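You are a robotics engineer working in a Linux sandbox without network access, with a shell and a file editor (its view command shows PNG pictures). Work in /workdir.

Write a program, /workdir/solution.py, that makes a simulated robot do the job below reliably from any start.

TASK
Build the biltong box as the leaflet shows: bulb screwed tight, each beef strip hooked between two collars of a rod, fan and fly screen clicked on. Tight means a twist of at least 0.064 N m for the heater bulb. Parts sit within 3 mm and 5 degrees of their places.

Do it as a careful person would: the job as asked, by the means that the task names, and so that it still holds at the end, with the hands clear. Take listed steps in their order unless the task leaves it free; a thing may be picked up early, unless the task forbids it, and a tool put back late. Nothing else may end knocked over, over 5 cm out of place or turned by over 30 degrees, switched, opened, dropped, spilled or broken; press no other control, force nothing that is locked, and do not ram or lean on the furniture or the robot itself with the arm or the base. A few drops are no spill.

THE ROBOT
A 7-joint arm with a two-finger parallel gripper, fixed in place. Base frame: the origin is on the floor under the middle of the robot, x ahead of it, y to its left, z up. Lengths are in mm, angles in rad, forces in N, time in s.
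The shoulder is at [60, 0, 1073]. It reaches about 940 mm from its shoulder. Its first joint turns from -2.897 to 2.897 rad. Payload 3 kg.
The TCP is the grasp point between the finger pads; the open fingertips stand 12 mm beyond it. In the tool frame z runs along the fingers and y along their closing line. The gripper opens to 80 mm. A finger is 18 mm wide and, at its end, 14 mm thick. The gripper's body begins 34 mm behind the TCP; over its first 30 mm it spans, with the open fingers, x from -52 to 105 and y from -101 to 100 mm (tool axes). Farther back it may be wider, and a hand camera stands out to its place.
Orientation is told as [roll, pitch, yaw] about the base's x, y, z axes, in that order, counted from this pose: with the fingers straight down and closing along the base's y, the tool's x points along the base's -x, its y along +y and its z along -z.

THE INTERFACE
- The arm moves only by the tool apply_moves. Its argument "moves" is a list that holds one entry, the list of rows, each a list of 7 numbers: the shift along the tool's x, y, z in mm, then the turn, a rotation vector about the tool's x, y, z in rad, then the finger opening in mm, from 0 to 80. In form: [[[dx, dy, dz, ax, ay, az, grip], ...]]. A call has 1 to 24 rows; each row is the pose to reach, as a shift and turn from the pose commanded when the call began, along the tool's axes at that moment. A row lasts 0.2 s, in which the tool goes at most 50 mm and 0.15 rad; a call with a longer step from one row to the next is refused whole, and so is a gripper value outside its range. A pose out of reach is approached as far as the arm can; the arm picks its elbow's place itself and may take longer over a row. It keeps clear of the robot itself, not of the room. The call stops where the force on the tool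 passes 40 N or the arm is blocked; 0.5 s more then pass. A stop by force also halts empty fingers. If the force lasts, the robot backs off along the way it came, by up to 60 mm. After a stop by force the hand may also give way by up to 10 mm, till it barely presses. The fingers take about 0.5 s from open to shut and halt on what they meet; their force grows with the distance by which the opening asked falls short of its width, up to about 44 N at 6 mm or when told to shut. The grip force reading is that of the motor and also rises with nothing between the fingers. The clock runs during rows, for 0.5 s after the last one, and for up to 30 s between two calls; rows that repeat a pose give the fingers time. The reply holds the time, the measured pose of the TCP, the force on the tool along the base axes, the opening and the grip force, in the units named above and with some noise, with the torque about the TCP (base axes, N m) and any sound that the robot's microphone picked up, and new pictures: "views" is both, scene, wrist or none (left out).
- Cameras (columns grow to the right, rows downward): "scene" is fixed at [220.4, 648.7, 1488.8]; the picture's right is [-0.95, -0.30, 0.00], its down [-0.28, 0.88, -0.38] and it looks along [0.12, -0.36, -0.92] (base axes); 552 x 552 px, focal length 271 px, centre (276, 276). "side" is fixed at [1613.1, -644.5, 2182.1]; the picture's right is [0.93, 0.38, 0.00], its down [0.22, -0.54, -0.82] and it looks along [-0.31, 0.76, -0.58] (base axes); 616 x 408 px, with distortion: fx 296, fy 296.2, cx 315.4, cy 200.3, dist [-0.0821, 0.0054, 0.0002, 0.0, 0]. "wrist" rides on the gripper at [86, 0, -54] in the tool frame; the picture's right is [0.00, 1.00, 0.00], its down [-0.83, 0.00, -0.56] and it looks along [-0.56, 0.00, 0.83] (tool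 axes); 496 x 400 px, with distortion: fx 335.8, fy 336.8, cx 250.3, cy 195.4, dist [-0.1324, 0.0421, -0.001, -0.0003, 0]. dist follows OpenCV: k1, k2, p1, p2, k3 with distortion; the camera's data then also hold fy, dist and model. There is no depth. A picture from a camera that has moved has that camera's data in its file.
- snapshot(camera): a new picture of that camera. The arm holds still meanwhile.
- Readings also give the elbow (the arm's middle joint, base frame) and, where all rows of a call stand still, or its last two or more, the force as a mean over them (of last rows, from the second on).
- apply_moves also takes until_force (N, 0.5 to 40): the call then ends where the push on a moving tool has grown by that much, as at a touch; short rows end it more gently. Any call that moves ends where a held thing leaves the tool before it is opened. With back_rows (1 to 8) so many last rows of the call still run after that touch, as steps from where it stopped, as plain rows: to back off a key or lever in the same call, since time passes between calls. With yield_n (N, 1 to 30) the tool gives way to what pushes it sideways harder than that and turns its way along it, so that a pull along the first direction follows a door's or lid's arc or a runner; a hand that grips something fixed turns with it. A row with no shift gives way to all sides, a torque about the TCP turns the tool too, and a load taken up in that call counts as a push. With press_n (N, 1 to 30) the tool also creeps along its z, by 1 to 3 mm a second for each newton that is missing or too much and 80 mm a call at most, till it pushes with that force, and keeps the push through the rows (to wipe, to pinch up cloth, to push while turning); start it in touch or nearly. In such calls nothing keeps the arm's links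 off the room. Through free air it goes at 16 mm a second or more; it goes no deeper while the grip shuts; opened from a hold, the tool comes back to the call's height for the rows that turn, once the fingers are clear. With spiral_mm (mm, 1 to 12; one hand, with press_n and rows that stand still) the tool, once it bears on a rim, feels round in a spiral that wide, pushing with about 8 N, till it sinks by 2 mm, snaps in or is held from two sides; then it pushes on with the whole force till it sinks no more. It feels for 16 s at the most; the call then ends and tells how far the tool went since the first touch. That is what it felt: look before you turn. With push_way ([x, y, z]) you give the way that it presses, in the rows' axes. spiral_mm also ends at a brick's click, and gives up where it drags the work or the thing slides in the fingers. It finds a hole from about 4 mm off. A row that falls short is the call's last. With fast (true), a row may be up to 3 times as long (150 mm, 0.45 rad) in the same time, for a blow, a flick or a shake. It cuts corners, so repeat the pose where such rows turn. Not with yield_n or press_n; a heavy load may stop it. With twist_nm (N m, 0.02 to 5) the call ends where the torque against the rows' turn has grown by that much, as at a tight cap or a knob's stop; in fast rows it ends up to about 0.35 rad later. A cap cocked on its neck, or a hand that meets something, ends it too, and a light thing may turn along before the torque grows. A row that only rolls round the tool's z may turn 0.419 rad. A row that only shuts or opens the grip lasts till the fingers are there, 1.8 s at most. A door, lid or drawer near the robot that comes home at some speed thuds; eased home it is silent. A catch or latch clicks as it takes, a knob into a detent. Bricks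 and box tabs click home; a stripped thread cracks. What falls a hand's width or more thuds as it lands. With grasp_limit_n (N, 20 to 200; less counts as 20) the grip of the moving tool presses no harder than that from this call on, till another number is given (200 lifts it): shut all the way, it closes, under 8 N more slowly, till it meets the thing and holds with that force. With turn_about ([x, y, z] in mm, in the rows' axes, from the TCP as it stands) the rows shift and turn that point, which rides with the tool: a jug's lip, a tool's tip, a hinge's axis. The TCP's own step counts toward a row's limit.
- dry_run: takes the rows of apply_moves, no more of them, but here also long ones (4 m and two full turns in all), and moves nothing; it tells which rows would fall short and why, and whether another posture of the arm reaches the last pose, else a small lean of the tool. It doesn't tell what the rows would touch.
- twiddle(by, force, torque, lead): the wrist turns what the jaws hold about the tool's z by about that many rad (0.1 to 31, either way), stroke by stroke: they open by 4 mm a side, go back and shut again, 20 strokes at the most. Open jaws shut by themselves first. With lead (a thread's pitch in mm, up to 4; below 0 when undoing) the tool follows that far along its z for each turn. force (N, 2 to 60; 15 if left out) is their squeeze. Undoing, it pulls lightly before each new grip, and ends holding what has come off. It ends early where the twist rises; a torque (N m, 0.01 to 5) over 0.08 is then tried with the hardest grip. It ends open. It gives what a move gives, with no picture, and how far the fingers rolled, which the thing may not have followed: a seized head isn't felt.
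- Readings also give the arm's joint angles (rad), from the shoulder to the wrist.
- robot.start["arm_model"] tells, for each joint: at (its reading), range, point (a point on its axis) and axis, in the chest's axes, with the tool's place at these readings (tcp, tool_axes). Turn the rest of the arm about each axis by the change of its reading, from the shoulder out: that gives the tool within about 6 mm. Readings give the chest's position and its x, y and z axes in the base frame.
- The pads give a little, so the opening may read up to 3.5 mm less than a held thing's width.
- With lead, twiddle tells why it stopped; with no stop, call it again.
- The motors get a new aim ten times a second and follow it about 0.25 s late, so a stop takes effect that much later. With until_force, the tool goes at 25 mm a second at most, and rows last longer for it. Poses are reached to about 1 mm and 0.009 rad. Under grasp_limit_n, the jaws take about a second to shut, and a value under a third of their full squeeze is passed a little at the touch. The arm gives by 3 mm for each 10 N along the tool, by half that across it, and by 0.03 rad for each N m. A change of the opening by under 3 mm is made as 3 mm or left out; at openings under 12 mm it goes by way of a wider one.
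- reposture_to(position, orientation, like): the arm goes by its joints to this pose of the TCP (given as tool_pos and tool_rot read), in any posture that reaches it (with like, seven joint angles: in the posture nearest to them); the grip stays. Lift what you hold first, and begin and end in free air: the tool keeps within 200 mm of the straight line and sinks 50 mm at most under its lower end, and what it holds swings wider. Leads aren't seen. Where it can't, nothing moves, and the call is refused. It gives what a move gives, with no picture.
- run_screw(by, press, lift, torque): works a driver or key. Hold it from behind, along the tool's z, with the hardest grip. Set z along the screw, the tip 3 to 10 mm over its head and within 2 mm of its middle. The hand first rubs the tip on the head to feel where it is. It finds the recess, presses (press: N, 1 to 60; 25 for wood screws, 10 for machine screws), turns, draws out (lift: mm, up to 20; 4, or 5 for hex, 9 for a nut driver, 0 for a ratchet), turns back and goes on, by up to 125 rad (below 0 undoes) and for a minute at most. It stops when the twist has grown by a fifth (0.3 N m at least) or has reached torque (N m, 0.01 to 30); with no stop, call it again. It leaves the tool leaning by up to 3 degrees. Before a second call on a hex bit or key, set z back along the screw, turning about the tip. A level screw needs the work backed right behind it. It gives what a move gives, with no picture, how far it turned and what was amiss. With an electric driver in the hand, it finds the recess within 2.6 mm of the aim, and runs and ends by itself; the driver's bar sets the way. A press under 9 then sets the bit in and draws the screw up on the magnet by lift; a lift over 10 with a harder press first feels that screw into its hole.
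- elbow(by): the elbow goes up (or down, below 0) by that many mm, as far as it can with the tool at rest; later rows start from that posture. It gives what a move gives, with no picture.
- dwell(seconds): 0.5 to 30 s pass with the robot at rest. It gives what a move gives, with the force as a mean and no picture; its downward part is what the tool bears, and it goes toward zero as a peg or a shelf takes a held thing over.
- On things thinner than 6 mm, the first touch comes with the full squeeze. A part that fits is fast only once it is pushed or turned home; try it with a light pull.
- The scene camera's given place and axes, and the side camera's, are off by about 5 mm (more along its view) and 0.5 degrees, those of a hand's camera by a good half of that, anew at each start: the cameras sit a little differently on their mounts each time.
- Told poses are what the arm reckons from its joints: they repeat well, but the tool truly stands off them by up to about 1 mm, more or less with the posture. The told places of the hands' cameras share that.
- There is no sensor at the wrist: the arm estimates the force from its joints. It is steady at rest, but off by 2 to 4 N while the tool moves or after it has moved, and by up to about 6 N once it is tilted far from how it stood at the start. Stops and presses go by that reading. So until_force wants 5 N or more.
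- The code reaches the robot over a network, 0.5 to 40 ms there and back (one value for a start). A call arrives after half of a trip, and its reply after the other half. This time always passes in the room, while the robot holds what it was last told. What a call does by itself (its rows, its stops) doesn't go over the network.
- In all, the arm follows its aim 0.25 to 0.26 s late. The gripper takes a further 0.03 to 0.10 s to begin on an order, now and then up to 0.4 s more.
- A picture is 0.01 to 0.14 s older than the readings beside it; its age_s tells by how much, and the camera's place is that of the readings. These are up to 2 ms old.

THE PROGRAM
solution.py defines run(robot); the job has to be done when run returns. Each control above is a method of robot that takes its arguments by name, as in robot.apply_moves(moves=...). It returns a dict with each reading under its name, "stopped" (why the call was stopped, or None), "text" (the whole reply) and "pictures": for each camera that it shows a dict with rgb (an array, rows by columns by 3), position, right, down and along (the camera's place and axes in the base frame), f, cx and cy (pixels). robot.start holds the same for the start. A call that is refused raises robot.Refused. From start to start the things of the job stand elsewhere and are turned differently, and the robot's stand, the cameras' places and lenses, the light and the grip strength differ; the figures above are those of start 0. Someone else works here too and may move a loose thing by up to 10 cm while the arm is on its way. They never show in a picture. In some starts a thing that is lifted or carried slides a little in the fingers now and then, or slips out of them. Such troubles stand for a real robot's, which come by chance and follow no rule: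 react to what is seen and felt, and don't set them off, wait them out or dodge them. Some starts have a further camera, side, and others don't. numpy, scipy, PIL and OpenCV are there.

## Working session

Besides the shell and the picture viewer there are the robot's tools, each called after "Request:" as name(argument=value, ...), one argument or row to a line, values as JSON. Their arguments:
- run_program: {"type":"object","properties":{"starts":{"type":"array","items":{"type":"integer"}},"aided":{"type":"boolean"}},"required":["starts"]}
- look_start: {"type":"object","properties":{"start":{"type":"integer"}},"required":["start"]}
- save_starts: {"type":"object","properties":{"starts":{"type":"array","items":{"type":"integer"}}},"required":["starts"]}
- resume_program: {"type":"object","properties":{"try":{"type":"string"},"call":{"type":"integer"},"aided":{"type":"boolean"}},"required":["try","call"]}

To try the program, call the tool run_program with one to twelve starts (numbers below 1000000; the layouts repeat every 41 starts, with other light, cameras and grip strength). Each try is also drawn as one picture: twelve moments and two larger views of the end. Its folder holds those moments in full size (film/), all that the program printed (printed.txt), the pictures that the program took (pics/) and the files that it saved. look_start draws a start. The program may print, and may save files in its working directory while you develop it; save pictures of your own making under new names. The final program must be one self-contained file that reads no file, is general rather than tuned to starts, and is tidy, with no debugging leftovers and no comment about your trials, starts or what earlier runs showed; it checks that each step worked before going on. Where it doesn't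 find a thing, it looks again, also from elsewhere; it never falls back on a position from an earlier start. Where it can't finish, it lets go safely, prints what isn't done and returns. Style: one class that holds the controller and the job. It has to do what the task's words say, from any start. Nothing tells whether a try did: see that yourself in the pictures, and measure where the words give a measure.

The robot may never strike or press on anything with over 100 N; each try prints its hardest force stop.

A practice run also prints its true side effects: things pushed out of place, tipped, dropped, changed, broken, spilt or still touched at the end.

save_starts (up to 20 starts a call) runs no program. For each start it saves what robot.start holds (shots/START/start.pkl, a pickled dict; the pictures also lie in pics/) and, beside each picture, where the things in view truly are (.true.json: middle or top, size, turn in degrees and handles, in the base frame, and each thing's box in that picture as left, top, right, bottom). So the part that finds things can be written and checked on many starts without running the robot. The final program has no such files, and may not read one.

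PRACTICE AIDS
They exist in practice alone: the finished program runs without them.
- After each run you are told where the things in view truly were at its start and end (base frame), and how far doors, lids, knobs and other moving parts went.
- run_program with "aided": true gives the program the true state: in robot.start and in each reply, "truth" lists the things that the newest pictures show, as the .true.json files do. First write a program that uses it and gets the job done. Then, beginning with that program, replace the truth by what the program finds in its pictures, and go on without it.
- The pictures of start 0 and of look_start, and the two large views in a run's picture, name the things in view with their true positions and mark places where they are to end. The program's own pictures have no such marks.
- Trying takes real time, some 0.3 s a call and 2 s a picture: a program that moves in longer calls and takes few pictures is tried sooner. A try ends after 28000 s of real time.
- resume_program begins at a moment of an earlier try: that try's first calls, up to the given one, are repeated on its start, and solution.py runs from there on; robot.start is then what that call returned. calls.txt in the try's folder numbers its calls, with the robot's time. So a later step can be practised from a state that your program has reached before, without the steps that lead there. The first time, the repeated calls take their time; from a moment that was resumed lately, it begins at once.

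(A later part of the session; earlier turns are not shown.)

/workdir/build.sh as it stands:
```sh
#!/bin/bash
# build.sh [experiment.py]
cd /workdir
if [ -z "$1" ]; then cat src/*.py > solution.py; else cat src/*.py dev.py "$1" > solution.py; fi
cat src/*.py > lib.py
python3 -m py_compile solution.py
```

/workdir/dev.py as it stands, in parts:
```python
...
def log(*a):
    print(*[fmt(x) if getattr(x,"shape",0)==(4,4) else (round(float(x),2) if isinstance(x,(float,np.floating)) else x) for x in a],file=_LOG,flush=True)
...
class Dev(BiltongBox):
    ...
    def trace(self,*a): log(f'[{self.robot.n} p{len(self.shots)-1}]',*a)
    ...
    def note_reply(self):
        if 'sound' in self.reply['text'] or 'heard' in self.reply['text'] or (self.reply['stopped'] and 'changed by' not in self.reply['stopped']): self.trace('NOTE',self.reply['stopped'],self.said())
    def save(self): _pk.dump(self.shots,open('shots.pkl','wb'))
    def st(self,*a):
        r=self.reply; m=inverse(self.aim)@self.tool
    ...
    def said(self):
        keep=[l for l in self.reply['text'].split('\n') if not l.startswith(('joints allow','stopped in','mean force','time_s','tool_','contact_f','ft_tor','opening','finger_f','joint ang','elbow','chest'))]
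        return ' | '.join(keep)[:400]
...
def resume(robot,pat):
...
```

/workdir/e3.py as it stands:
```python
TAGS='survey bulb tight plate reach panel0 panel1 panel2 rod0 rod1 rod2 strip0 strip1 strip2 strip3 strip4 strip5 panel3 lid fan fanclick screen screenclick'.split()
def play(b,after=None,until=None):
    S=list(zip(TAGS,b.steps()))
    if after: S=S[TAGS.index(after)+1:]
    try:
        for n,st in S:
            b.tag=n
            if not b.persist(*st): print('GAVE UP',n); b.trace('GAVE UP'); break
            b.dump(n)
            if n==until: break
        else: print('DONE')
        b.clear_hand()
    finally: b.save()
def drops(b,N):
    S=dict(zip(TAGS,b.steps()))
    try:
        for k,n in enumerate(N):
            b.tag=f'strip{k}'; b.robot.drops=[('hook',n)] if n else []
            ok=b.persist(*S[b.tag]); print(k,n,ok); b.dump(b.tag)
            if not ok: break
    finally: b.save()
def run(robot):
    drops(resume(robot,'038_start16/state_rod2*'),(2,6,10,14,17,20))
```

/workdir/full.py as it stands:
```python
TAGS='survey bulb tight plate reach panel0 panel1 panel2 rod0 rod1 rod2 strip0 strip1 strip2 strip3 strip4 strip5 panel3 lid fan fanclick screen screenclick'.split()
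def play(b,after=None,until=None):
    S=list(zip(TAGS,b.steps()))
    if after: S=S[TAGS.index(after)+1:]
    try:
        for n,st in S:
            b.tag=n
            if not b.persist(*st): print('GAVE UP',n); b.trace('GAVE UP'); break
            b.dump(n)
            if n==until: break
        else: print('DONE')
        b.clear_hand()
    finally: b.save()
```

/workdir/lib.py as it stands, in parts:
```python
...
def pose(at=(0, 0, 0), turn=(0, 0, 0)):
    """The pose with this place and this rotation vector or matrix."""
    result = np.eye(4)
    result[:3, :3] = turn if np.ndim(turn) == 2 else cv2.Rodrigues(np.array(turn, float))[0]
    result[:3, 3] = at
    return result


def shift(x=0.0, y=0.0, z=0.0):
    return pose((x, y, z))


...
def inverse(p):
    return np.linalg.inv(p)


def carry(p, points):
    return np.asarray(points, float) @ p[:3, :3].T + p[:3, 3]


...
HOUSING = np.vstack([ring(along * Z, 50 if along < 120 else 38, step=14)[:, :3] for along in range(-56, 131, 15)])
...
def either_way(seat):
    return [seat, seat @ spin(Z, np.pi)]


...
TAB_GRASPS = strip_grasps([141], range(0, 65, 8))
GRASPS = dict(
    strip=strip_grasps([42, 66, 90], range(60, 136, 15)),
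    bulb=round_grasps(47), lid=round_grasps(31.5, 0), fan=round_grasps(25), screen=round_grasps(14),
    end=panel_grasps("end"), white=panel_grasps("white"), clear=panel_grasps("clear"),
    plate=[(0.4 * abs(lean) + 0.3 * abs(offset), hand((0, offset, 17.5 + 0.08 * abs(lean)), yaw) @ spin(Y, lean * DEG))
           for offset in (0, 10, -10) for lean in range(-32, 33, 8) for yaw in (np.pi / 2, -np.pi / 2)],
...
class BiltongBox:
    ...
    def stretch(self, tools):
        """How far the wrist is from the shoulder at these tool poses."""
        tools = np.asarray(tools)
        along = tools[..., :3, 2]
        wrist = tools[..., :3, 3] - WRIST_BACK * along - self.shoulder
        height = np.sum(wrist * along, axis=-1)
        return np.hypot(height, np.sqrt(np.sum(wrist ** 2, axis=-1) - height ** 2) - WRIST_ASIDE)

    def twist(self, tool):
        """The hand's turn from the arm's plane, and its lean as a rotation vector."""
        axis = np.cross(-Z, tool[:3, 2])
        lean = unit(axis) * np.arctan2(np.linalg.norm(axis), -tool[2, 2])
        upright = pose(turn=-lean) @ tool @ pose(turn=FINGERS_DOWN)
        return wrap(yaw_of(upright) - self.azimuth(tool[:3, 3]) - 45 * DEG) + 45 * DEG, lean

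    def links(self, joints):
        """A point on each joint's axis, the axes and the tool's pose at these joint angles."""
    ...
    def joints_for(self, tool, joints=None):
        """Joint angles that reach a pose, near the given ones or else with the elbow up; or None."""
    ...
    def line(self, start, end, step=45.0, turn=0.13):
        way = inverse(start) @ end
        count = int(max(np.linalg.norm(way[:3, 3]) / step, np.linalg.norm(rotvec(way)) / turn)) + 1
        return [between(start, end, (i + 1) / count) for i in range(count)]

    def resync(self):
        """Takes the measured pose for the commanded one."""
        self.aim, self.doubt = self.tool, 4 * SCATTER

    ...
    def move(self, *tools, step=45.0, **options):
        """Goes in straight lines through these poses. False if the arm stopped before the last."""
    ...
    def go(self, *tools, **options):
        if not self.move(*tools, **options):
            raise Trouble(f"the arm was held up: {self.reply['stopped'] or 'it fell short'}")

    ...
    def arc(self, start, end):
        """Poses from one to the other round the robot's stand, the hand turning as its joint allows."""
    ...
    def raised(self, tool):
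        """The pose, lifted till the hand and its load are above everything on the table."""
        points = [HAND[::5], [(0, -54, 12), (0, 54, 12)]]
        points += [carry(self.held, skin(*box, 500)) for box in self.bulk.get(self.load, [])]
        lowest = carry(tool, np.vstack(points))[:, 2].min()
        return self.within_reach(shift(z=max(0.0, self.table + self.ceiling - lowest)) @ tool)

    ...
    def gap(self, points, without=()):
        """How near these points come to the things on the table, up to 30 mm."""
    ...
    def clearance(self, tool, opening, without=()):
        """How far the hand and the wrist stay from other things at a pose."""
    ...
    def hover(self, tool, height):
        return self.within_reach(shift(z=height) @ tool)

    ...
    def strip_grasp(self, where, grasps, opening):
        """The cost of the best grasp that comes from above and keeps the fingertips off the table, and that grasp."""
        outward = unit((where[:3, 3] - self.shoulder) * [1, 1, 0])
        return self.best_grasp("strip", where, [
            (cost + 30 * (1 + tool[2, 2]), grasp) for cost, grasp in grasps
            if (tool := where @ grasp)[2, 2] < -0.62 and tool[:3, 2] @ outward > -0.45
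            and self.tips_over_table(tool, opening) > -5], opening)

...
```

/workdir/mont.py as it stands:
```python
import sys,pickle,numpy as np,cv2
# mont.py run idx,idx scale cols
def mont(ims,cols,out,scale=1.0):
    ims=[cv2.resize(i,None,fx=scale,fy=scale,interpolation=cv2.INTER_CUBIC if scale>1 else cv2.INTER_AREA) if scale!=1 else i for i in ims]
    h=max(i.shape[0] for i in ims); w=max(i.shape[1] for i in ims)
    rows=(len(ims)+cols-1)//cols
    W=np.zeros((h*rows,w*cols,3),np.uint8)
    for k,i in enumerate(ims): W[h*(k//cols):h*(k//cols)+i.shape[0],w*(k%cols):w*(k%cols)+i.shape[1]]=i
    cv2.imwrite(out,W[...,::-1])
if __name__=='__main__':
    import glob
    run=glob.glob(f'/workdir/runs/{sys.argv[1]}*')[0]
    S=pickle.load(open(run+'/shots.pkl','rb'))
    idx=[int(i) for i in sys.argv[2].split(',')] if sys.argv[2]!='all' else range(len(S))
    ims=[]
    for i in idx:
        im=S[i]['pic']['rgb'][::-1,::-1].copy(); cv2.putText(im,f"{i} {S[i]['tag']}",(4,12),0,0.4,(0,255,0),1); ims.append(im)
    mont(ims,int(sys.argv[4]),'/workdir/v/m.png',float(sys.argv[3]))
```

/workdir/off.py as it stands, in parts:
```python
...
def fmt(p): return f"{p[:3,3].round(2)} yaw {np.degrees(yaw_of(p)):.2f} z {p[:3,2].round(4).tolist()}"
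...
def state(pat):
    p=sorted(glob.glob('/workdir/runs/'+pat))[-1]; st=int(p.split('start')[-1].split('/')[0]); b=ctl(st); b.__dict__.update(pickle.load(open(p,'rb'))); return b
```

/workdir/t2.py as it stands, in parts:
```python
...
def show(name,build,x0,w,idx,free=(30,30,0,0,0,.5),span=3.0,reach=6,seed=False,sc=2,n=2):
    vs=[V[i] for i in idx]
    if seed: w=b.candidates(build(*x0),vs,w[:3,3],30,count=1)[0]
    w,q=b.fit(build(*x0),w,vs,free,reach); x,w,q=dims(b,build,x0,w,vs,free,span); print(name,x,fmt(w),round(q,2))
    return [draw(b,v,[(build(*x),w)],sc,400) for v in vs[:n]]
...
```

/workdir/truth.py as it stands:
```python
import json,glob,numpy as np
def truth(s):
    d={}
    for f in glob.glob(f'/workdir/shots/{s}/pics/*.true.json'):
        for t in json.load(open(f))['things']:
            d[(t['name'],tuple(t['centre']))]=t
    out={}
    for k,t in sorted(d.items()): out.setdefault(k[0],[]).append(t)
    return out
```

Request:
resume_program(
  try="runs/038_start16",
  call=331,
  aided=true,
)

```text
start 16: the program ran to its end; ended at 1212 s after 262 calls; force stops 2, the hardest at 40 N; side effects: none; picture: runs/043_start16/film.png
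truly, at the start (base frame, mm): biltong box frame middle [462.0, 359.0, 852.0], turned 148.0 degrees; drip plate middle [627.0, 205.0, 749.0], turned 52.0 degrees; notched end panel middle [282.0, 558.0, 852.0], turned -50.0 degrees; notched end panel middle [312.0, 584.0, 852.0], turned -50.0 degrees; clear front panel middle [343.0, 610.0, 852.0], turned -50.0 degrees; white back panel middle [374.0, 635.0, 852.0], turned -50.0 degrees; hanging rod middle [322.0, 191.0, 758.0], turned -47.0 degrees; hanging rod middle [348.0, 216.0, 758.0], turned -47.0 degrees; hanging rod middle [374.0, 241.0, 758.0], turned -47.0 degrees; hooked beef strip middle [652.0, 55.0, 828.0], turned 43.0 degrees; hooked beef strip middle [679.0, 80.0, 828.0], turned 43.0 degrees; hooked beef strip middle [705.0, 106.0, 828.0], turned 43.0 degrees; hooked beef strip middle [732.0, 131.0, 828.0], turned 43.0 degrees; hooked beef strip middle [759.0, 156.0, 828.0], turned 43.0 degrees; hooked beef strip middle [786.0, 182.0, 828.0], turned 43.0 degrees; biltong box lid middle [170.0, 473.0, 754.0], turned 139.0 degrees
truly, at the end (base frame, mm): biltong box frame middle [461.0, 359.0, 852.0], turned 148.0 degrees; drip plate middle [460.0, 358.0, 823.0], turned 148.0 degrees; notched end panel middle [377.0, 411.0, 864.0], turned -122.0 degrees; notched end panel middle [544.0, 305.0, 864.0], turned -122.0 degrees; clear front panel middle [343.0, 610.0, 852.0], turned -50.0 degrees; white back panel middle [424.0, 300.0, 864.0], turned 148.0 degrees; hanging rod middle [441.0, 327.0, 932.0], turned -32.0 degrees; hanging rod middle [460.0, 358.0, 932.0], turned 148.0 degrees; hanging rod middle [481.0, 388.0, 932.0], turned -32.0 degrees; hooked beef strip middle [405.0, 350.0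, 895.0], turned -32.0 degrees; hooked beef strip middle [628.0, 133.0, 754.0], turned 44.0 degrees; hooked beef strip middle [706.0, 106.0, 828.0], turned 43.0 degrees; hooked beef strip middle [732.0, 131.0, 828.0], turned 43.0 degrees; hooked beef strip middle [759.0, 156.0, 828.0], turned 43.0 degrees; hooked beef strip middle [786.0, 182.0, 828.0], turned 43.0 degrees; biltong box lid middle [170.0, 473.0, 754.0], turned 139.0 degrees
strip 1: the hook slipped out of the fingers
0 2 True
strip 2: the hook slipped out of the fingers
strip 2: the arm was held up: stopped in row 19: the force on the tool passed its limit at 40 N (the readings are from after the stop); the commanded pose is now the measured one
strip 2: there is no room to lay the strip down
strip 2: there is no room to lay the strip down
strip 2: the arm was held up: stopped in row 19: the force on the tool passed its limit at 40 N (the readings are from after the stop); the commanded pose is now the measured one
1 6 False
```

```bash
cd /workdir; ./S 043
```

```text
== 043_start16
  strip0@372 c22 g23 <342 p1 NOTE DROPPED: the held thing left the tool> <342 p1 TROUBLE strip 1 the hook slipped out of the fingers> c22 g24 HELD(0.62,0.67,0.25,2.56)p4 HELD(0.29,0.61,0.45,4.06)p5 hung-0.0 sits0.59(0,1,0)p6
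  strip1@593 <373 p6 ELBOW [0.271, 0.147, 0.588, 1.733, -0.087, 1.286, 0.058]> c21 g22 <386 p8 NOTE DROPPED: the held thing left the tool heard: thud> <386 p8 TROUBLE strip 2 the hook slipped out of the fingers> FOUND5v0.78[630.05,132.15,754.61]upp22 <432 p22 NOTE row 19: the force on the tool passed its limit at 40 N (the readings are from af> <432 p22 TROUBLE strip 2 the arm was held up: row 19: the force on the tool passed its limit a> <434 p22 ELBOW [0.745, 0.134, -0.468, 1.738, 0.063, 1.283, -0.045]> FOUND5v0.76[629.95,132.22,754.11]upp36 g18 <484 p36 TROUBLE strip 2 there is no room to lay the strip down> FOUND5v0.77[629.83,132.15,754.37]upp50 g17 <540 p50 TROUBLE strip 2 there is no room to lay the strip down> FOUND5v0.77[629.44,131.89,754.22]upp64 <592 p64 NOTE row 19: the force on the tool passed its limit at 40 N (the readings are from af> <592 p64 TROUBLE strip 2 the arm was held up: row 19: the force on the tool passed its limit a>
```

```bash
cd /workdir; grep -vE "\] (stand|frame|hook 0.[01]) " runs/043_start16/log.txt | sed -n '/386/,$p' | cut -c1-250 | head -24; sed -n '428,436p' runs/043_start16/calls.txt; ls runs/043_start16 runs/043_start16/film | head -40
```

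```text
[386 p8] NOTE DROPPED: the held thing left the tool heard: thud
[386 p8] TROUBLE strip 2 the hook slipped out of the fingers
[390 p9] hook 0.07 [679.21  80.56 740.01] yaw 42.83 z [0.0041, 0.003, 1.0]
[399 p12] hook 0.08 [681.15  82.79 740.01] yaw 43.11 z [0.0064, 0.0012, 1.0]
[399 p12] hook 0.06 [678.65  80.41 740.  ] yaw -136.84 z [0.0029, -0.0025, 1.0]
[430 p22] strip 5 [0.77 0.78 0.28 0.56 0.62 0.52 0.28 0.77 0.34 0.36 0.21 0.33 0.32 0.35 0.16 0.35] [630.05 132.15 754.61] [ 0.73  0.68 -0.02  0.06 -0.09 -0.99 -0.68  0.73 -0.1 ]
[432 p22] NOTE stopped in row 19: the force on the tool passed its limit at 40 N (the readings are from after the stop); the commanded pose is now the measured one the forearm leant on something, up to 35 N | stops so far: 1, the hardest at 40 N
[432 p22] TROUBLE strip 2 the arm was held up: stopped in row 19: the force on the tool passed its limit at 40 N (the readings are from after the stop); the commanded pose is now the measured one
[434 p22] ELBOW [0.745, 0.134, -0.468, 1.738, 0.063, 1.283, -0.045]
[438 p23] hook 0.07 [681.03  82.61 740.01] yaw 43.07 z [0.0072, 0.0002, 1.0]
[438 p23] hook 0.06 [679.06  80.76 740.  ] yaw -137.00 z [0.004, -0.0025, 1.0]
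[447 p26] hook 0.08 [680.69  82.29 740.01] yaw 43.12 z [0.0058, 0.001, 1.0]
[447 p26] hook 0.11 [680.44  82.06 740.01] yaw -136.80 z [0.0052, 0.0014, 1.0]
[478 p36] strip 5 [0.76 0.76 0.36 0.52 0.6  0.49 0.25 0.76 0.36 0.33 0.2  0.33 0.34 0.32 0.16 0.34] [629.95 132.22 754.11] [ 0.73  0.68 -0.03  0.05 -0.09 -0.99 -0.68  0.73 -0.1 ]
[483 p36] took strip z 19.2 F [0.9 1.6 1.4] T [-0.05  0.22 -0.1 ] op 21.5 18.8 q3 -0.31  stops so far: 1, the hardest at 40 N
[484 p36] TROUBLE strip 2 there is no room to lay the strip down
[494 p37] hook 0.06 [679.97  81.68 740.01] yaw 43.03 z [0.0042, 0.0002, 1.0]
[494 p37] hook 0.05 [680.02  81.71 740.01] yaw -136.87 z [0.0043, 0.0003, 1.0]
[503 p40] hook 0.03 [679.75  81.51 740.01] yaw 43.08 z [0.0062, -0.0017, 1.0]
[503 p40] hook 0.08 [679.92  81.77 740.01] yaw -136.88 z [0.0055, -0.0008, 1.0]
[534 p50] strip 5 [0.77 0.77 0.3  0.53 0.61 0.52 0.28 0.77 0.32 0.36 0.2  0.34 0.34 0.34 0.14 0.35] [629.83 132.15 754.37] [ 0.73  0.68 -0.01  0.06 -0.08 -0.99 -0.68  0.72 -0.1 ]
[539 p50] took strip z 19.5 F [-0.4 -0.2 -0.2] T [ 0.07  0.03 -0.03] op 21.5 17.3 q3 -0.39  stops so far: 1, the hardest at 40 N
[540 p50] TROUBLE strip 2 there is no room to lay the strip down
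[550 p51] hook 0.09 [680.66  82.38 740.01] yaw 43.19 z [0.007, 0.0013, 1.0]
428 891.1 s apply_moves
429 892.0 s apply_moves
430 892.0 s snapshot
431 899.2 s apply_moves
432 903.7 s apply_moves
433 911.1 s apply_moves
434 914.5 s apply_moves
435 916.0 s reposture_to
436 918.4 s apply_moves
runs/043_start16:
calls.txt
film
film.png
log.txt
pics
printed.txt
shots.pkl
solution.py
state_strip0_372.pkl
state_strip1_593.pkl

runs/043_start16/film:
00_740s.png
01_780s.png
02_822s.png
03_866s.png
04_914s.png
05_965s.png
06_965s.png
07_1024s.png
08_1080s.png
09_1137s.png
10_1200s.png
11_1212s.png
```

View /workdir/runs/043_start16/film.png

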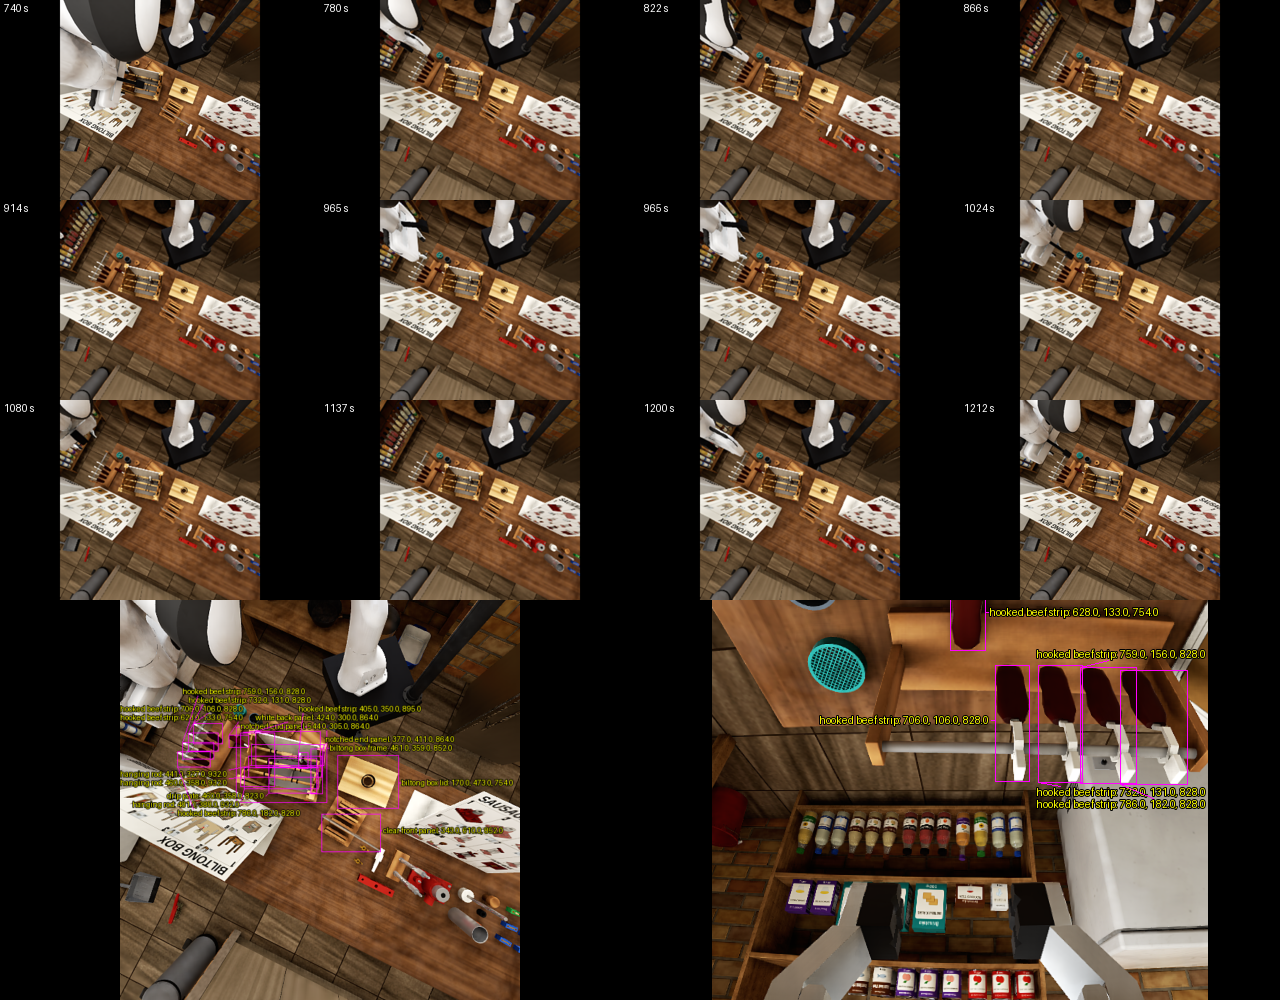

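```bash
cd /workdir; cat > t25.py <<'EOF'
from off import *
b=state('043_start16/state_strip1*'); b.place.pop('strip',None); b.place.pop('hook',None)
w=pose((630.05,132.15,754.61),np.array([[0.73,0.68,-0.02],[0.06,-0.09,-0.99],[-0.68,0.73,-0.1]]).T); u,_,v=np.linalg.svd(w[:3,:3]); w[:3,:3]=u@v; w=w@shift(z=-88)
for k,p in b.place.items(): print(k,fmt(p))
c,g=b.strip_grasp(w,GRASPS['strip'],36); t=w@g; q=b.joints_for(t); print(c,fmt(t),b.twist(t),q); P,A,_=b.links(q); print(P)
print('gap',b.clearance(t,36),'local',carry(inverse(b.place['frame']),P[3:]))
stand=b.place['stand']; peg=shift(x=-73)
for c,g in TAB_GRASPS:
    if c>0 and abs(g[0,1])>0.9 and abs(g[2,3]-141-4*-g[2,2])<0.1 and g[1,2]>0: print(round(c),g[:3,2],g[:3,0],[(round(b.twist(way@g)[0],1),round(b.stretch(way@g)),round(b.clearance(way@g,16,('stand',)),1)) for way in either_way(stand@peg)])
EOF
python3 t25.py
```

```text
frame [461.08 358.46 740.26] yaw 147.42 z [0.0, 0.0, 1.0]
holder [473.67 104.01 740.  ] yaw 0.00 z [0.0, 0.0, 1.0]
rack [329.38 596.73 740.  ] yaw -50.78 z [0.0, 0.0, 1.0]
cradle [348.5  217.17 740.09] yaw 120.72 z [-0.0001, -0.0004, 1.0]
stand [718.93 118.25 740.  ] yaw 43.09 z [0.0, 0.0, 1.0]
lid [168.77 473.92 740.  ] yaw 138.85 z [0.0, 0.0, 1.0]
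fan [540.96  55.31 740.  ] yaw 0.00 z [0.0, 0.0, 1.0]
screen [597.15 -16.45 740.  ] yaw 0.00 z [0.0, 0.0, 1.0]
21.66583207318995 [630.33 131.98 759.57] yaw 133.33 z [0.2305, -0.2736, -0.9338] (np.float64(-1.045534801124724), array([-0.28, -0.24,  0.  ])) [ 0.51  0.66 -0.27  2.1  -0.6   0.31  1.69]
[[  60.1     0.1  1073.  ]
 [  60.1     0.1  1073.  ]
 [ 227.87   94.76 1323.5 ]
 [ 293.65  106.48 1275.05]
 [ 525.13  122.16  958.21]
 [ 525.13  122.16  958.21]
 [ 607.14  159.38  852.96]]
gap 13.88945052345369 local [[   5.38  302.48  534.79]
 [-181.23  164.61  217.95]
 [-181.23  164.61  217.95]
 [-230.28   89.09  112.7 ]]
2 [ 0.    0.14 -0.99] [0.   0.99 0.14] [(np.float64(-0.9), 540, np.float64(29.8)), (np.float64(2.2), 505, np.float64(29.8))]
2 [ 0.    0.14 -0.99] [-0.   -0.99 -0.14] [(np.float64(2.2), 540, np.float64(29.8)), (np.float64(-0.9), 505, np.float64(29.8))]
3 [ 0.    0.28 -0.96] [0.   0.96 0.28] [(np.float64(-0.9), 560, 25.0), (np.float64(2.2), 489, 25.0)]
3 [ 0.    0.28 -0.96] [-0.   -0.96 -0.28] [(np.float64(2.2), 560, 25.0), (np.float64(-0.9), 489, 25.0)]
5 [ 0.    0.41 -0.91] [0.   0.91 0.41] [(np.float64(-0.9), 580, 25.0), (np.float64(2.2), 476, 25.0)]
5 [ 0.    0.41 -0.91] [-0.   -0.91 -0.41] [(np.float64(2.2), 580, 25.0), (np.float64(-0.9), 476, 25.0)]
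6 [ 0.    0.53 -0.85] [0.   0.85 0.53] [(np.float64(-0.9), 601, 25.0), (np.float64(2.2), 466, 25.0)]
6 [ 0.    0.53 -0.85] [-0.   -0.85 -0.53] [(np.float64(2.2), 601, 25.0), (np.float64(-0.9), 466, 25.0)]
8 [ 0.    0.64 -0.77] [0.   0.77 0.64] [(np.float64(-0.9), 621, 25.0), (np.float64(2.2), 458, 25.0)]
8 [ 0.    0.64 -0.77] [-0.   -0.77 -0.64] [(np.float64(2.2), 621, 25.0), (np.float64(-0.9), 458, -inf)]
10 [ 0.    0.74 -0.67] [0.   0.67 0.74] [(np.float64(-0.9), 641, 25.0), (np.float64(2.2), 452, 25.0)]
10 [ 0.    0.74 -0.67] [-0.   -0.67 -0.74] [(np.float64(2.2), 641, 25.0), (np.float64(-0.9), 452, 25.0)]
11 [ 0.    0.83 -0.56] [0.   0.56 0.83] [(np.float64(-0.9), 660, 25.0), (np.float64(2.2), 449, 25.0)]
11 [ 0.    0.83 -0.56] [-0.   -0.56 -0.83] [(np.float64(2.2), 660, 25.0), (np.float64(-0.9), 449, -inf)]
13 [ 0.    0.9  -0.44] [0.   0.44 0.9 ] [(np.float64(-0.9), 677, 25.0), (np.float64(2.2), 448, 25.0)]
13 [ 0.    0.9  -0.44] [-0.   -0.44 -0.9 ] [(np.float64(2.2), 677, 25.0), (np.float64(-0.9), 448, -inf)]
```

```bash
cd /workdir; python3 - <<'EOF'
s=open('/workdir/dev.py').read()
s=s.replace("self.trace('NOTE',self.reply['stopped'],self.said())\n","self.trace('NOTE',self.reply['stopped'],self.said())\n        if 'limit' in (self.reply['stopped'] or '') or 'leant' in self.reply['text']: self.trace('HIT',self.tool,self.reply['joint angles'],self.reply['elbow'],self.force)\n")
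open('/workdir/dev.py','w').write(s)
EOF
cat full.py > e3.py; cat >> e3.py <<'EOF'
def run(robot):
    b=resume(robot,'043_start16/state_strip1*'); b.resync(); b.place.pop('strip',None); b.place.pop('hook',None)
    w=pose((630.05,132.15,754.61),np.array([[0.73,0.68,-0.02],[0.06,-0.09,-0.99],[-0.68,0.73,-0.1]]).T); u,_,v=np.linalg.svd(w[:3,:3]); w[:3,:3]=u@v; w=w@shift(z=-88)
    c,g=b.strip_grasp(w,GRASPS['strip'],36); tool=b.hover(w@g,50); b.grip=36
    up, over = b.raised(b.aim), b.raised(tool)
    path = b.line(b.aim, up) + [b.raised(p) for p in b.arc(up, over)] + b.line(over, tool)
    log(b.tool,b.reply['joint angles'])
    for i in range(0,len(path),4):
        ok=b.move(*path[i:i+4]); log(i,b.tool,b.reply['joint angles'],b.reply['elbow'],b.said()[:150])
        if not ok: break
    b.save()
EOF
./build.sh e3.py
```

```text
(no output)
```

Request:
resume_program(
  try="runs/043_start16",
  call=429,
  aided=true,
)

```text
start 16: the program ran to its end; ended at 907 s after 10 calls; force stops 0; side effects: wj frame is still touched; picture: runs/044_start16/film.png
truly, at the start (base frame, mm): biltong box frame middle [462.0, 359.0, 852.0], turned 148.0 degrees; drip plate middle [627.0, 205.0, 749.0], turned 52.0 degrees; notched end panel middle [282.0, 558.0, 852.0], turned -50.0 degrees; notched end panel middle [312.0, 584.0, 852.0], turned -50.0 degrees; clear front panel middle [343.0, 610.0, 852.0], turned -50.0 degrees; white back panel middle [374.0, 635.0, 852.0], turned -50.0 degrees; hanging rod middle [322.0, 191.0, 758.0], turned -47.0 degrees; hanging rod middle [348.0, 216.0, 758.0], turned -47.0 degrees; hanging rod middle [374.0, 241.0, 758.0], turned -47.0 degrees; hooked beef strip middle [652.0, 55.0, 828.0], turned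 43.0 degrees; hooked beef strip middle [679.0, 80.0, 828.0], turned 43.0 degrees; hooked beef strip middle [705.0, 106.0, 828.0], turned 43.0 degrees; hooked beef strip middle [732.0, 131.0, 828.0], turned 43.0 degrees; hooked beef strip middle [759.0, 156.0, 828.0], turned 43.0 degrees; hooked beef strip middle [786.0, 182.0, 828.0], turned 43.0 degrees; biltong box lid middle [170.0, 473.0, 754.0], turned 139.0 degrees
truly, at the end (base frame, mm): biltong box frame middle [461.0, 360.0, 852.0], turned 148.0 degrees; drip plate middle [460.0, 358.0, 823.0], turned 148.0 degrees; notched end panel middle [377.0, 411.0, 864.0], turned -122.0 degrees; notched end panel middle [544.0, 305.0, 864.0], turned -122.0 degrees; clear front panel middle [343.0, 610.0, 852.0], turned -50.0 degrees; white back panel middle [424.0, 300.0, 864.0], turned 148.0 degrees; hanging rod middle [442.0, 327.0, 932.0], turned -32.0 degrees; hanging rod middle [460.0, 358.0, 932.0], turned 148.0 degrees; hanging rod middle [478.0, 390.0, 932.0], turned -32.0 degrees; hooked beef strip middle [407.0, 349.0, 895.0], turned -33.0 degrees; hooked beef strip middle [629.0, 133.0, 754.0], turned 43.0 degrees; hooked beef strip middle [706.0, 106.0, 828.0], turned 43.0 degrees; hooked beef strip middle [732.0, 131.0, 828.0], turned 43.0 degrees; hooked beef strip middle [759.0, 156.0, 828.0], turned 43.0 degrees; hooked beef strip middle [786.0, 182.0, 828.0], turned 43.0 degrees; biltong box lid middle [170.0, 473.0, 754.0], turned 139.0 degrees
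```

```bash
cd /workdir; cut -c1-260 runs/044_start16/log.txt
```

```text
[ 685.6  134.1 1010.8] yaw 2.78 z [0.2181, 0.0076, -0.9759] [0.344, 0.237, -0.133, 1.984, -0.014, 0.705, -2.962]
0 [ 681.5  133.2 1009.5] yaw -18.08 z [0.2239, -0.0163, -0.9745] [0.387, 0.229, -0.173, 2.005, -0.04, 0.695, -2.581] [205.0, 43.8, 1361.8] 
4 [ 673.6  133.9 1009.3] yaw -44.78 z [0.2195, -0.0506, -0.9743] [0.513, 0.218, -0.293, 2.023, -0.058, 0.705, -2.098] [199.0, 50.7, 1364.1] 
8 [ 668.2  133.8 1012.6] yaw -72.28 z [0.2255, -0.0789, -0.971] [0.569, 0.202, -0.342, 2.042, -0.098, 0.709, -1.587] [192.9, 52.0, 1366.9] 
12 [ 661.3  133.5 1014.9] yaw -98.93 z [0.2234, -0.1156, -0.9678] [0.623, 0.188, -0.387, 2.053, -0.145, 0.728, -1.077] [187.0, 53.1, 1368.9] 
16 [ 655.   132.8 1016.2] yaw -125.51 z [0.2253, -0.1501, -0.9627] [0.674, 0.175, -0.429, 2.068, -0.194, 0.74, -0.56] [181.8, 54.0, 1371.1] 
20 [ 648.1  133.5 1015.8] yaw -151.58 z [0.2259, -0.1854, -0.9563] [0.721, 0.164, -0.466, 2.086, -0.246, 0.75, -0.044] [178.0, 53.9, 1373.0] 
24 [ 641.4  132.7 1013. ] yaw -177.99 z [0.2271, -0.2153, -0.9498] [0.764, 0.155, -0.499, 2.105, -0.291, 0.756, 0.466] [174.0, 55.0, 1374.0] 
28 [ 635.2  131.7 1007.5] yaw 154.62 z [0.2283, -0.2529, -0.9402] [0.887, 0.162, -0.616, 2.124, -0.321, 0.756, 0.97] [170.9, 60.9, 1373.9] 
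32 [630.3 132.  964.6] yaw 133.19 z [0.2311, -0.2725, -0.934] [0.899, 0.234, -0.628, 2.169, -0.325, 0.66, 1.361] [184.2, 77.8, 1365.0] 
[603 p-1] NOTE stopped in row 4: the arm was blocked; the commanded pose is now the measured one the forearm leant on something, up to 21 N | stops so far: 1
[603 p-1] HIT [632.1 130.9 831.7] yaw 133.02 z [0.2345, -0.2719, -0.9333] [0.803, 0.534, -0.534, 2.178, -0.223, 0.368, 1.377] [243.9, 131.1, 1309.0] [ 2.2  1.7 -0.3]
36 [632.1 130.9 831.7] yaw 133.02 z [0.2345, -0.2719, -0.9333] [0.803, 0.534, -0.534, 2.178, -0.223, 0.368, 1.377] [243.9, 131.1, 1309.0] the forearm leant on something, up to 21 N | stops so far: 1
```

```bash
cd /workdir; cat > t25.py <<'EOF'
from off import *
b=state('043_start16/state_strip1*'); b.place.pop('strip',None); b.place.pop('hook',None)
F=b.place['frame']
def report(q):
    P,A,T=b.links(np.array(q)); L=pose(P[5], np.c_[A[4], np.cross(A[5], A[4]), A[5]])
    pts=carry(F,[(x,y,224) for x in (-110,-88,0,88,110) for y in (-80,0,58,80)]); loc=carry(inverse(L),pts)
    d=np.hypot(loc[:,1],np.maximum(0,loc[:,2]-60)); o=np.argsort(np.linalg.norm(loc-[-80,0,60],axis=1))[:3]
    housing = carry(L, HOUSING); outer = housing[::3][(housing[::3] - P[5]) @ A[5] > 40]
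    print('wrist',P[5],'A4',A[4],'A5',A[5],'elbow',P[3]); print(loc[o], 'model gap',b.gap(np.vstack([housing, outer - 40 * A[4], outer - 80 * A[4]])))
    return T
T=report([0.803, 0.534, -0.534, 2.178, -0.223, 0.368, 1.377])
q=b.joints_for(T); print(q); report(q)
q=b.joints_for(shift(z=-72)@T); print(q); report(q)
EOF
python3 t25.py
```

```text
wrist [ 510.19  140.29 1019.73] A4 [ 0.52 -0.06 -0.85] A5 [-0.48  0.8  -0.35] elbow [ 244.57  130.66 1308.82]
[[ 31.43 -27.29 111.16]
 [ 41.83 -33.28  92.72]
 [ 36.47 -46.65 120.3 ]] model gap -2.529062978624438
[ 0.44  0.47 -0.19  2.15 -0.6   0.44  1.64]
wrist [ 523.66  123.65 1027.94] A4 [ 0.5   0.06 -0.86] A5 [-0.68  0.64 -0.36] elbow [ 262.26   78.04 1317.43]
[[ 46.19 -52.65 120.6 ]
 [ 54.83 -53.3  100.38]
 [ 53.29 -73.15 124.29]] model gap 23.572972464350396
[ 0.51  0.66 -0.27  2.1  -0.59  0.31  1.69]
wrist [526.74 120.91 957.55] A4 [ 0.42 -0.03 -0.91] A5 [-0.72  0.6  -0.35] elbow [ 294.65  106.27 1274.  ]
[[ -24.59  -80.55   96.01]
 [ -16.43  -81.36   75.59]
 [ -20.22 -101.96   98.6 ]] model gap 22.492321827800055
```

```bash
cd /workdir; python3 - <<'EOF'
s=open('/workdir/e3.py').read()
i=s.index("    log(b.tool,b.reply['joint angles'])")
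s=s[:i]+'''    def show(*a): log(*a,b.tool,b.reply['joint angles'],b.reply['elbow'],b.reply['time_s'],b.said()[:150])
    b.go(*path[:31]); show('over'); log('nominal',b.joints_for(b.aim))
    for by in (30,100):
        b.reply=b.robot.elbow(by=by); show('elbow',by)
    b.reply=b.robot.reposture_to(position=b.reply["tool_pos"], orientation=b.reply["tool_rot"],like=b.joints_for(b.aim).tolist()); b.resync(); show('reposture')
    b.go(tool); show('down'); log('nominal',b.joints_for(b.aim))
    b.save()
'''
open('/workdir/e3.py','w').write(s)
EOF
./build.sh e3.py
```

```text
(no output)
```

Request:
resume_program(
  try="runs/043_start16",
  call=429,
  aided=true,
)

```text
start 16: the program ran to its end; ended at 905 s after 6 calls; force stops 0; side effects: none; picture: runs/045_start16/film.png
truly, at the start (base frame, mm): biltong box frame middle [462.0, 359.0, 852.0], turned 148.0 degrees; drip plate middle [627.0, 205.0, 749.0], turned 52.0 degrees; notched end panel middle [282.0, 558.0, 852.0], turned -50.0 degrees; notched end panel middle [312.0, 584.0, 852.0], turned -50.0 degrees; clear front panel middle [343.0, 610.0, 852.0], turned -50.0 degrees; white back panel middle [374.0, 635.0, 852.0], turned -50.0 degrees; hanging rod middle [322.0, 191.0, 758.0], turned -47.0 degrees; hanging rod middle [348.0, 216.0, 758.0], turned -47.0 degrees; hanging rod middle [374.0, 241.0, 758.0], turned -47.0 degrees; hooked beef strip middle [652.0, 55.0, 828.0], turned 43.0 degrees; hooked beef strip middle [679.0, 80.0, 828.0], turned 43.0 degrees; hooked beef strip middle [705.0, 106.0, 828.0], turned 43.0 degrees; hooked beef strip middle [732.0, 131.0, 828.0], turned 43.0 degrees; hooked beef strip middle [759.0, 156.0, 828.0], turned 43.0 degrees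; hooked beef strip middle [786.0, 182.0, 828.0], turned 43.0 degrees; biltong box lid middle [170.0, 473.0, 754.0], turned 139.0 degrees
truly, at the end (base frame, mm): biltong box frame middle [461.0, 360.0, 852.0], turned 148.0 degrees; drip plate middle [460.0, 359.0, 823.0], turned 148.0 degrees; notched end panel middle [377.0, 411.0, 864.0], turned -122.0 degrees; notched end panel middle [544.0, 305.0, 864.0], turned -122.0 degrees; clear front panel middle [343.0, 610.0, 852.0], turned -50.0 degrees; white back panel middle [423.0, 300.0, 864.0], turned 148.0 degrees; hanging rod middle [441.0, 327.0, 932.0], turned -32.0 degrees; hanging rod middle [459.0, 359.0, 932.0], turned 147.0 degrees; hanging rod middle [481.0, 388.0, 932.0], turned -33.0 degrees; hooked beef strip middle [405.0, 350.0, 895.0], turned -32.0 degrees; hooked beef strip middle [629.0, 133.0, 754.0], turned 43.0 degrees; hooked beef strip middle [706.0, 106.0, 828.0], turned 43.0 degrees; hooked beef strip middle [732.0, 131.0, 828.0], turned 43.0 degrees; hooked beef strip middle [759.0, 156.0, 828.0], turned 43.0 degrees; hooked beef strip middle [786.0, 182.0, 828.0], turned 43.0 degrees; biltong box lid middle [170.0, 473.0, 754.0], turned 139.0 degrees
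```

```bash
cd /workdir; cut -c1-330 runs/045_start16/log.txt
```

```text
over [ 636.7  131.4 1009.9] yaw 161.38 z [0.2285, -0.242, -0.943] [0.871, 0.159, -0.602, 2.121, -0.309, 0.756, 0.841] [171.0, 59.7, 1374.1] 900.4 
nominal [ 0.33  0.13 -0.05  2.11 -0.42  0.78  0.92]
elbow 30 [ 636.8  131.9 1009.9] yaw 161.61 z [0.2287, -0.2429, -0.9427] [0.869, 0.159, -0.6, 2.119, -0.309, 0.756, 0.838] [171.0, 59.7, 1374.1] 901.3 out of reach, approached as far as the arm can: row 1
elbow 100 [ 636.8  132.2 1009.8] yaw 161.61 z [0.2287, -0.2429, -0.9427] [0.869, 0.159, -0.6, 2.119, -0.309, 0.756, 0.838] [171.0, 59.7, 1374.1] 902.1 out of reach, approached as far as the arm can: row 1
reposture [ 637.   132.6 1010.1] yaw 161.49 z [0.2279, -0.2443, -0.9425] [0.347, 0.136, -0.063, 2.108, -0.424, 0.785, 0.918] [179.1, 36.9, 1375.0] 903.7 
down [630.9 131.5 809.2] yaw 133.19 z [0.2336, -0.2766, -0.9322] [0.463, 0.525, -0.215, 2.14, -0.623, 0.403, 1.67] [272.0, 86.1, 1306.2] 905.3 
nominal [ 0.47  0.53 -0.22  2.14 -0.62  0.4   1.66]
```

```bash
cd /workdir && ls && wc -l src/*.py && cat build.sh && cat full.py exp.py dev.py
```

```text
L
S
__pycache__
ba.py
base.py
build.sh
cal_005.npy
cal_006.npy
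dev.py
dv.py
e1.py
e2.py
e3.py
ed.py
exp.py
fix006.npy
full.py
lay.py
lib.py
mont.py
off.py
pics
plan.py
runs
shots
solution.py
src
src_v1
src_v2
src_v3
src_v4
src_v5
start0
t1.py
t10.py
t11.py
t12.py
t13.py
t14.py
t15.py
t16.py
t17.py
t18.py
t19.py
t2.py
t20.py
t21.py
t22.py
t23.py
t24.py
t25.py
t26.py
t27.py
t3.py
t4.py
t5.py
t6.py
t7.py
t8.py
t9.py
tl.py
truth.py
v
   34 src/00_head.py
  132 src/10_geom.py
  228 src/20_models.py
  199 src/30_arm.py
  226 src/40_eye.py
  140 src/45_room.py
  199 src/50_find.py
  213 src/60_hand.py
  101 src/65_fallen.py
  336 src/70_job.py
    4 src/90_tmp.py
 1812 total
#!/bin/bash
# build.sh [experiment.py]
cd /workdir
if [ -z "$1" ]; then cat src/*.py > solution.py; else cat src/*.py dev.py "$1" > solution.py; fi
cat src/*.py > lib.py
python3 -m py_compile solution.py
TAGS='survey bulb tight plate reach panel0 panel1 panel2 rod0 rod1 rod2 strip0 strip1 strip2 strip3 strip4 strip5 panel3 lid fan fanclick screen screenclick'.split()
def play(b,after=None,until=None):
    S=list(zip(TAGS,b.steps()))
    if after: S=S[TAGS.index(after)+1:]
    try:
        for n,st in S:
            b.tag=n
            if not b.persist(*st): print('GAVE UP',n); b.trace('GAVE UP'); break
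            b.dump(n)
            if n==until: break
        else: print('DONE')
        b.clear_hand()
    finally: b.save()
TAGS='survey bulb tight plate reach panel0 panel1 panel2 rod0 rod1 rod2 strip0 strip1 strip2 strip3 strip4 strip5 panel3 lid fan fanclick screen screenclick'.split()
def play(b,after=None,until=None):
    S=list(zip(TAGS,b.steps()))
    if after: S=S[TAGS.index(after)+1:]
    try:
        for n,st in S:
            b.tag=n
            if not b.persist(*st): print('GAVE UP',n); b.trace('GAVE UP'); break
            b.dump(n)
            if n==until: break
        else: print('DONE')
        b.clear_hand()
    finally: b.save()
def run(robot): play(Dev(robot))

import pickle as _pk, time as _time, os as _os
_LOG=open('log.txt','w')
def log(*a):
    print(*[fmt(x) if getattr(x,"shape",0)==(4,4) else (round(float(x),2) if isinstance(x,(float,np.floating)) else x) for x in a],file=_LOG,flush=True)
np.set_printoptions(precision=2,suppress=True,linewidth=170)
def fmt(p): return f"{p[:3,3].round(2)} yaw {np.degrees(yaw_of(p)):.2f} z {p[:3,2].round(4).tolist()}"
class _Rob:
    def __init__(s,r): s.r=r; s.start=r.start; s.Refused=r.Refused; s.n=0; s.drops=[]
    def __getattr__(s,k):
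        f=getattr(s.r,k)
        def g(**a):
            s.n+=1
            if k=='apply_moves' and s.drops and s.b.load==s.drops[0][0] and np.abs(np.array(a['moves'][0])[:,:6]).max()>1e-3:
                rows=a['moves'][0]; left=s.drops[0][1]
                if left<len(rows):
                    rows=[list(r) for r in rows[:left+2]]
                    for r in rows[left:]: r[6]=JAWS[s.b.load][0]
                    s.drops.pop(0); s.last=dict(f(**dict(a,moves=[rows])),stopped='DROPPED: the held thing left the tool'); return s.last
                s.drops[0]=(s.drops[0][0],left-len(rows))
            s.last=f(**a); return s.last
        return g
class Dev(BiltongBox):
    shots=[]; tag=''
    def __init__(self,robot): super().__init__(_Rob(robot)); self.robot.b=self
    def trace(self,*a): log(f'[{self.robot.n} p{len(self.shots)-1}]',*a)
    def view_of(self,shot,opening):
        v=super().view_of(shot,opening); self.shots.append(dict(tag=self.tag,pic=shot,opening=opening,fix=self.camera_fix.copy(),place=dict(self.place),load=self.load,held=self.held,fits=[])); v['idx']=len(self.shots)-1; return v
    def fit(self,shape,where,views,*a,**k):
        r=super().fit(shape,where,views,*a,**k)
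        for v in views:
            if 'idx' in v and len(self.shots[v['idx']]['fits'])<14: self.shots[v['idx']]['fits'].append((shape,r[0],np.packbits(v['free'])))
        return r
    def picture(self):
        v=super().picture()
        if self.load:
            key=dict(end='end panel',white='white back',clear='clear front',hook='beef',strip='beef',plate='drip',lid='box lid',bulb='heater bulb',rod='hanging rod',fan='round fan',screen='fly screen')[self.load]
            mid=dict(end=112,white=112,clear=112,hook=88,strip=88,plate=9.5,lid=14,bulb=26,rod=17.6,fan=14.7,screen=6.5)[self.load]
            exp=carry(self.tool@self.held,mid*Z); T=[np.array(t['centre'])-exp for t in self.robot.last.get('truth',[]) if key in t['name']]
            if T: self.trace('TRUE',self.load,min(T,key=np.linalg.norm)@self.tool[:3,:3])
        return v
    def note_reply(self):
        if 'sound' in self.reply['text'] or 'heard' in self.reply['text'] or (self.reply['stopped'] and 'changed by' not in self.reply['stopped']): self.trace('NOTE',self.reply['stopped'],self.said())
        if 'limit' in (self.reply['stopped'] or '') or 'leant' in self.reply['text']: self.trace('HIT',self.tool,self.reply['joint angles'],self.reply['elbow'],self.force)
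    def save(self): _pk.dump(self.shots,open('shots.pkl','wb'))
    def st(self,*a):
        r=self.reply; m=inverse(self.aim)@self.tool
        self.trace(*a,'z',self.tool[2,3]-740,'F',np.array(r['contact_force']),'T',np.array(r['ft_torque']),'op',r['opening'],r['finger_force'],'q3',r['joint angles'][2],(r['stopped'] or '')[:34],self.said())
    def said(self):
        keep=[l for l in self.reply['text'].split('\n') if not l.startswith(('joints allow','stopped in','mean force','time_s','tool_','contact_f','ft_tor','opening','finger_f','joint ang','elbow','chest'))]
        return ' | '.join(keep)[:400]
    def dump(self,name):
        _pk.dump({k:v for k,v in self.__dict__.items() if k not in('robot','reply')},open(f'state_{name}_{self.robot.n}.pkl','wb')); self.trace('DUMP',name)
    def load(self,path):
        self.__dict__.update(_pk.load(open(path,'rb')))
def resume(robot,pat):
    import glob
    b=Dev.__new__(Dev); b.robot=_Rob(robot); b.robot.b=b; b.reply=robot.start; path=sorted(glob.glob('/workdir/runs/'+pat))[-1]; b.load(path)
    b.robot.n=int(path.split('_')[-1][:-4])
    b.shapes={'rack':b.shapes['rack'],**{k:(dict(v,solids=b.shapes[k]['solids']) if k in('frame','lid') else v) for k,v in SHAPES.items()}}; b.bulk={**BULK,**{k:b.bulk[k] for k in ('frame','rack','lid')}}
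    b.__dict__.setdefault('pegs',[shift(x=37*k-92.5) for k in range(6)])
    if 'tool_pos' not in b.reply: b.reply=b.robot.dwell(seconds=0.5)
    return b
```

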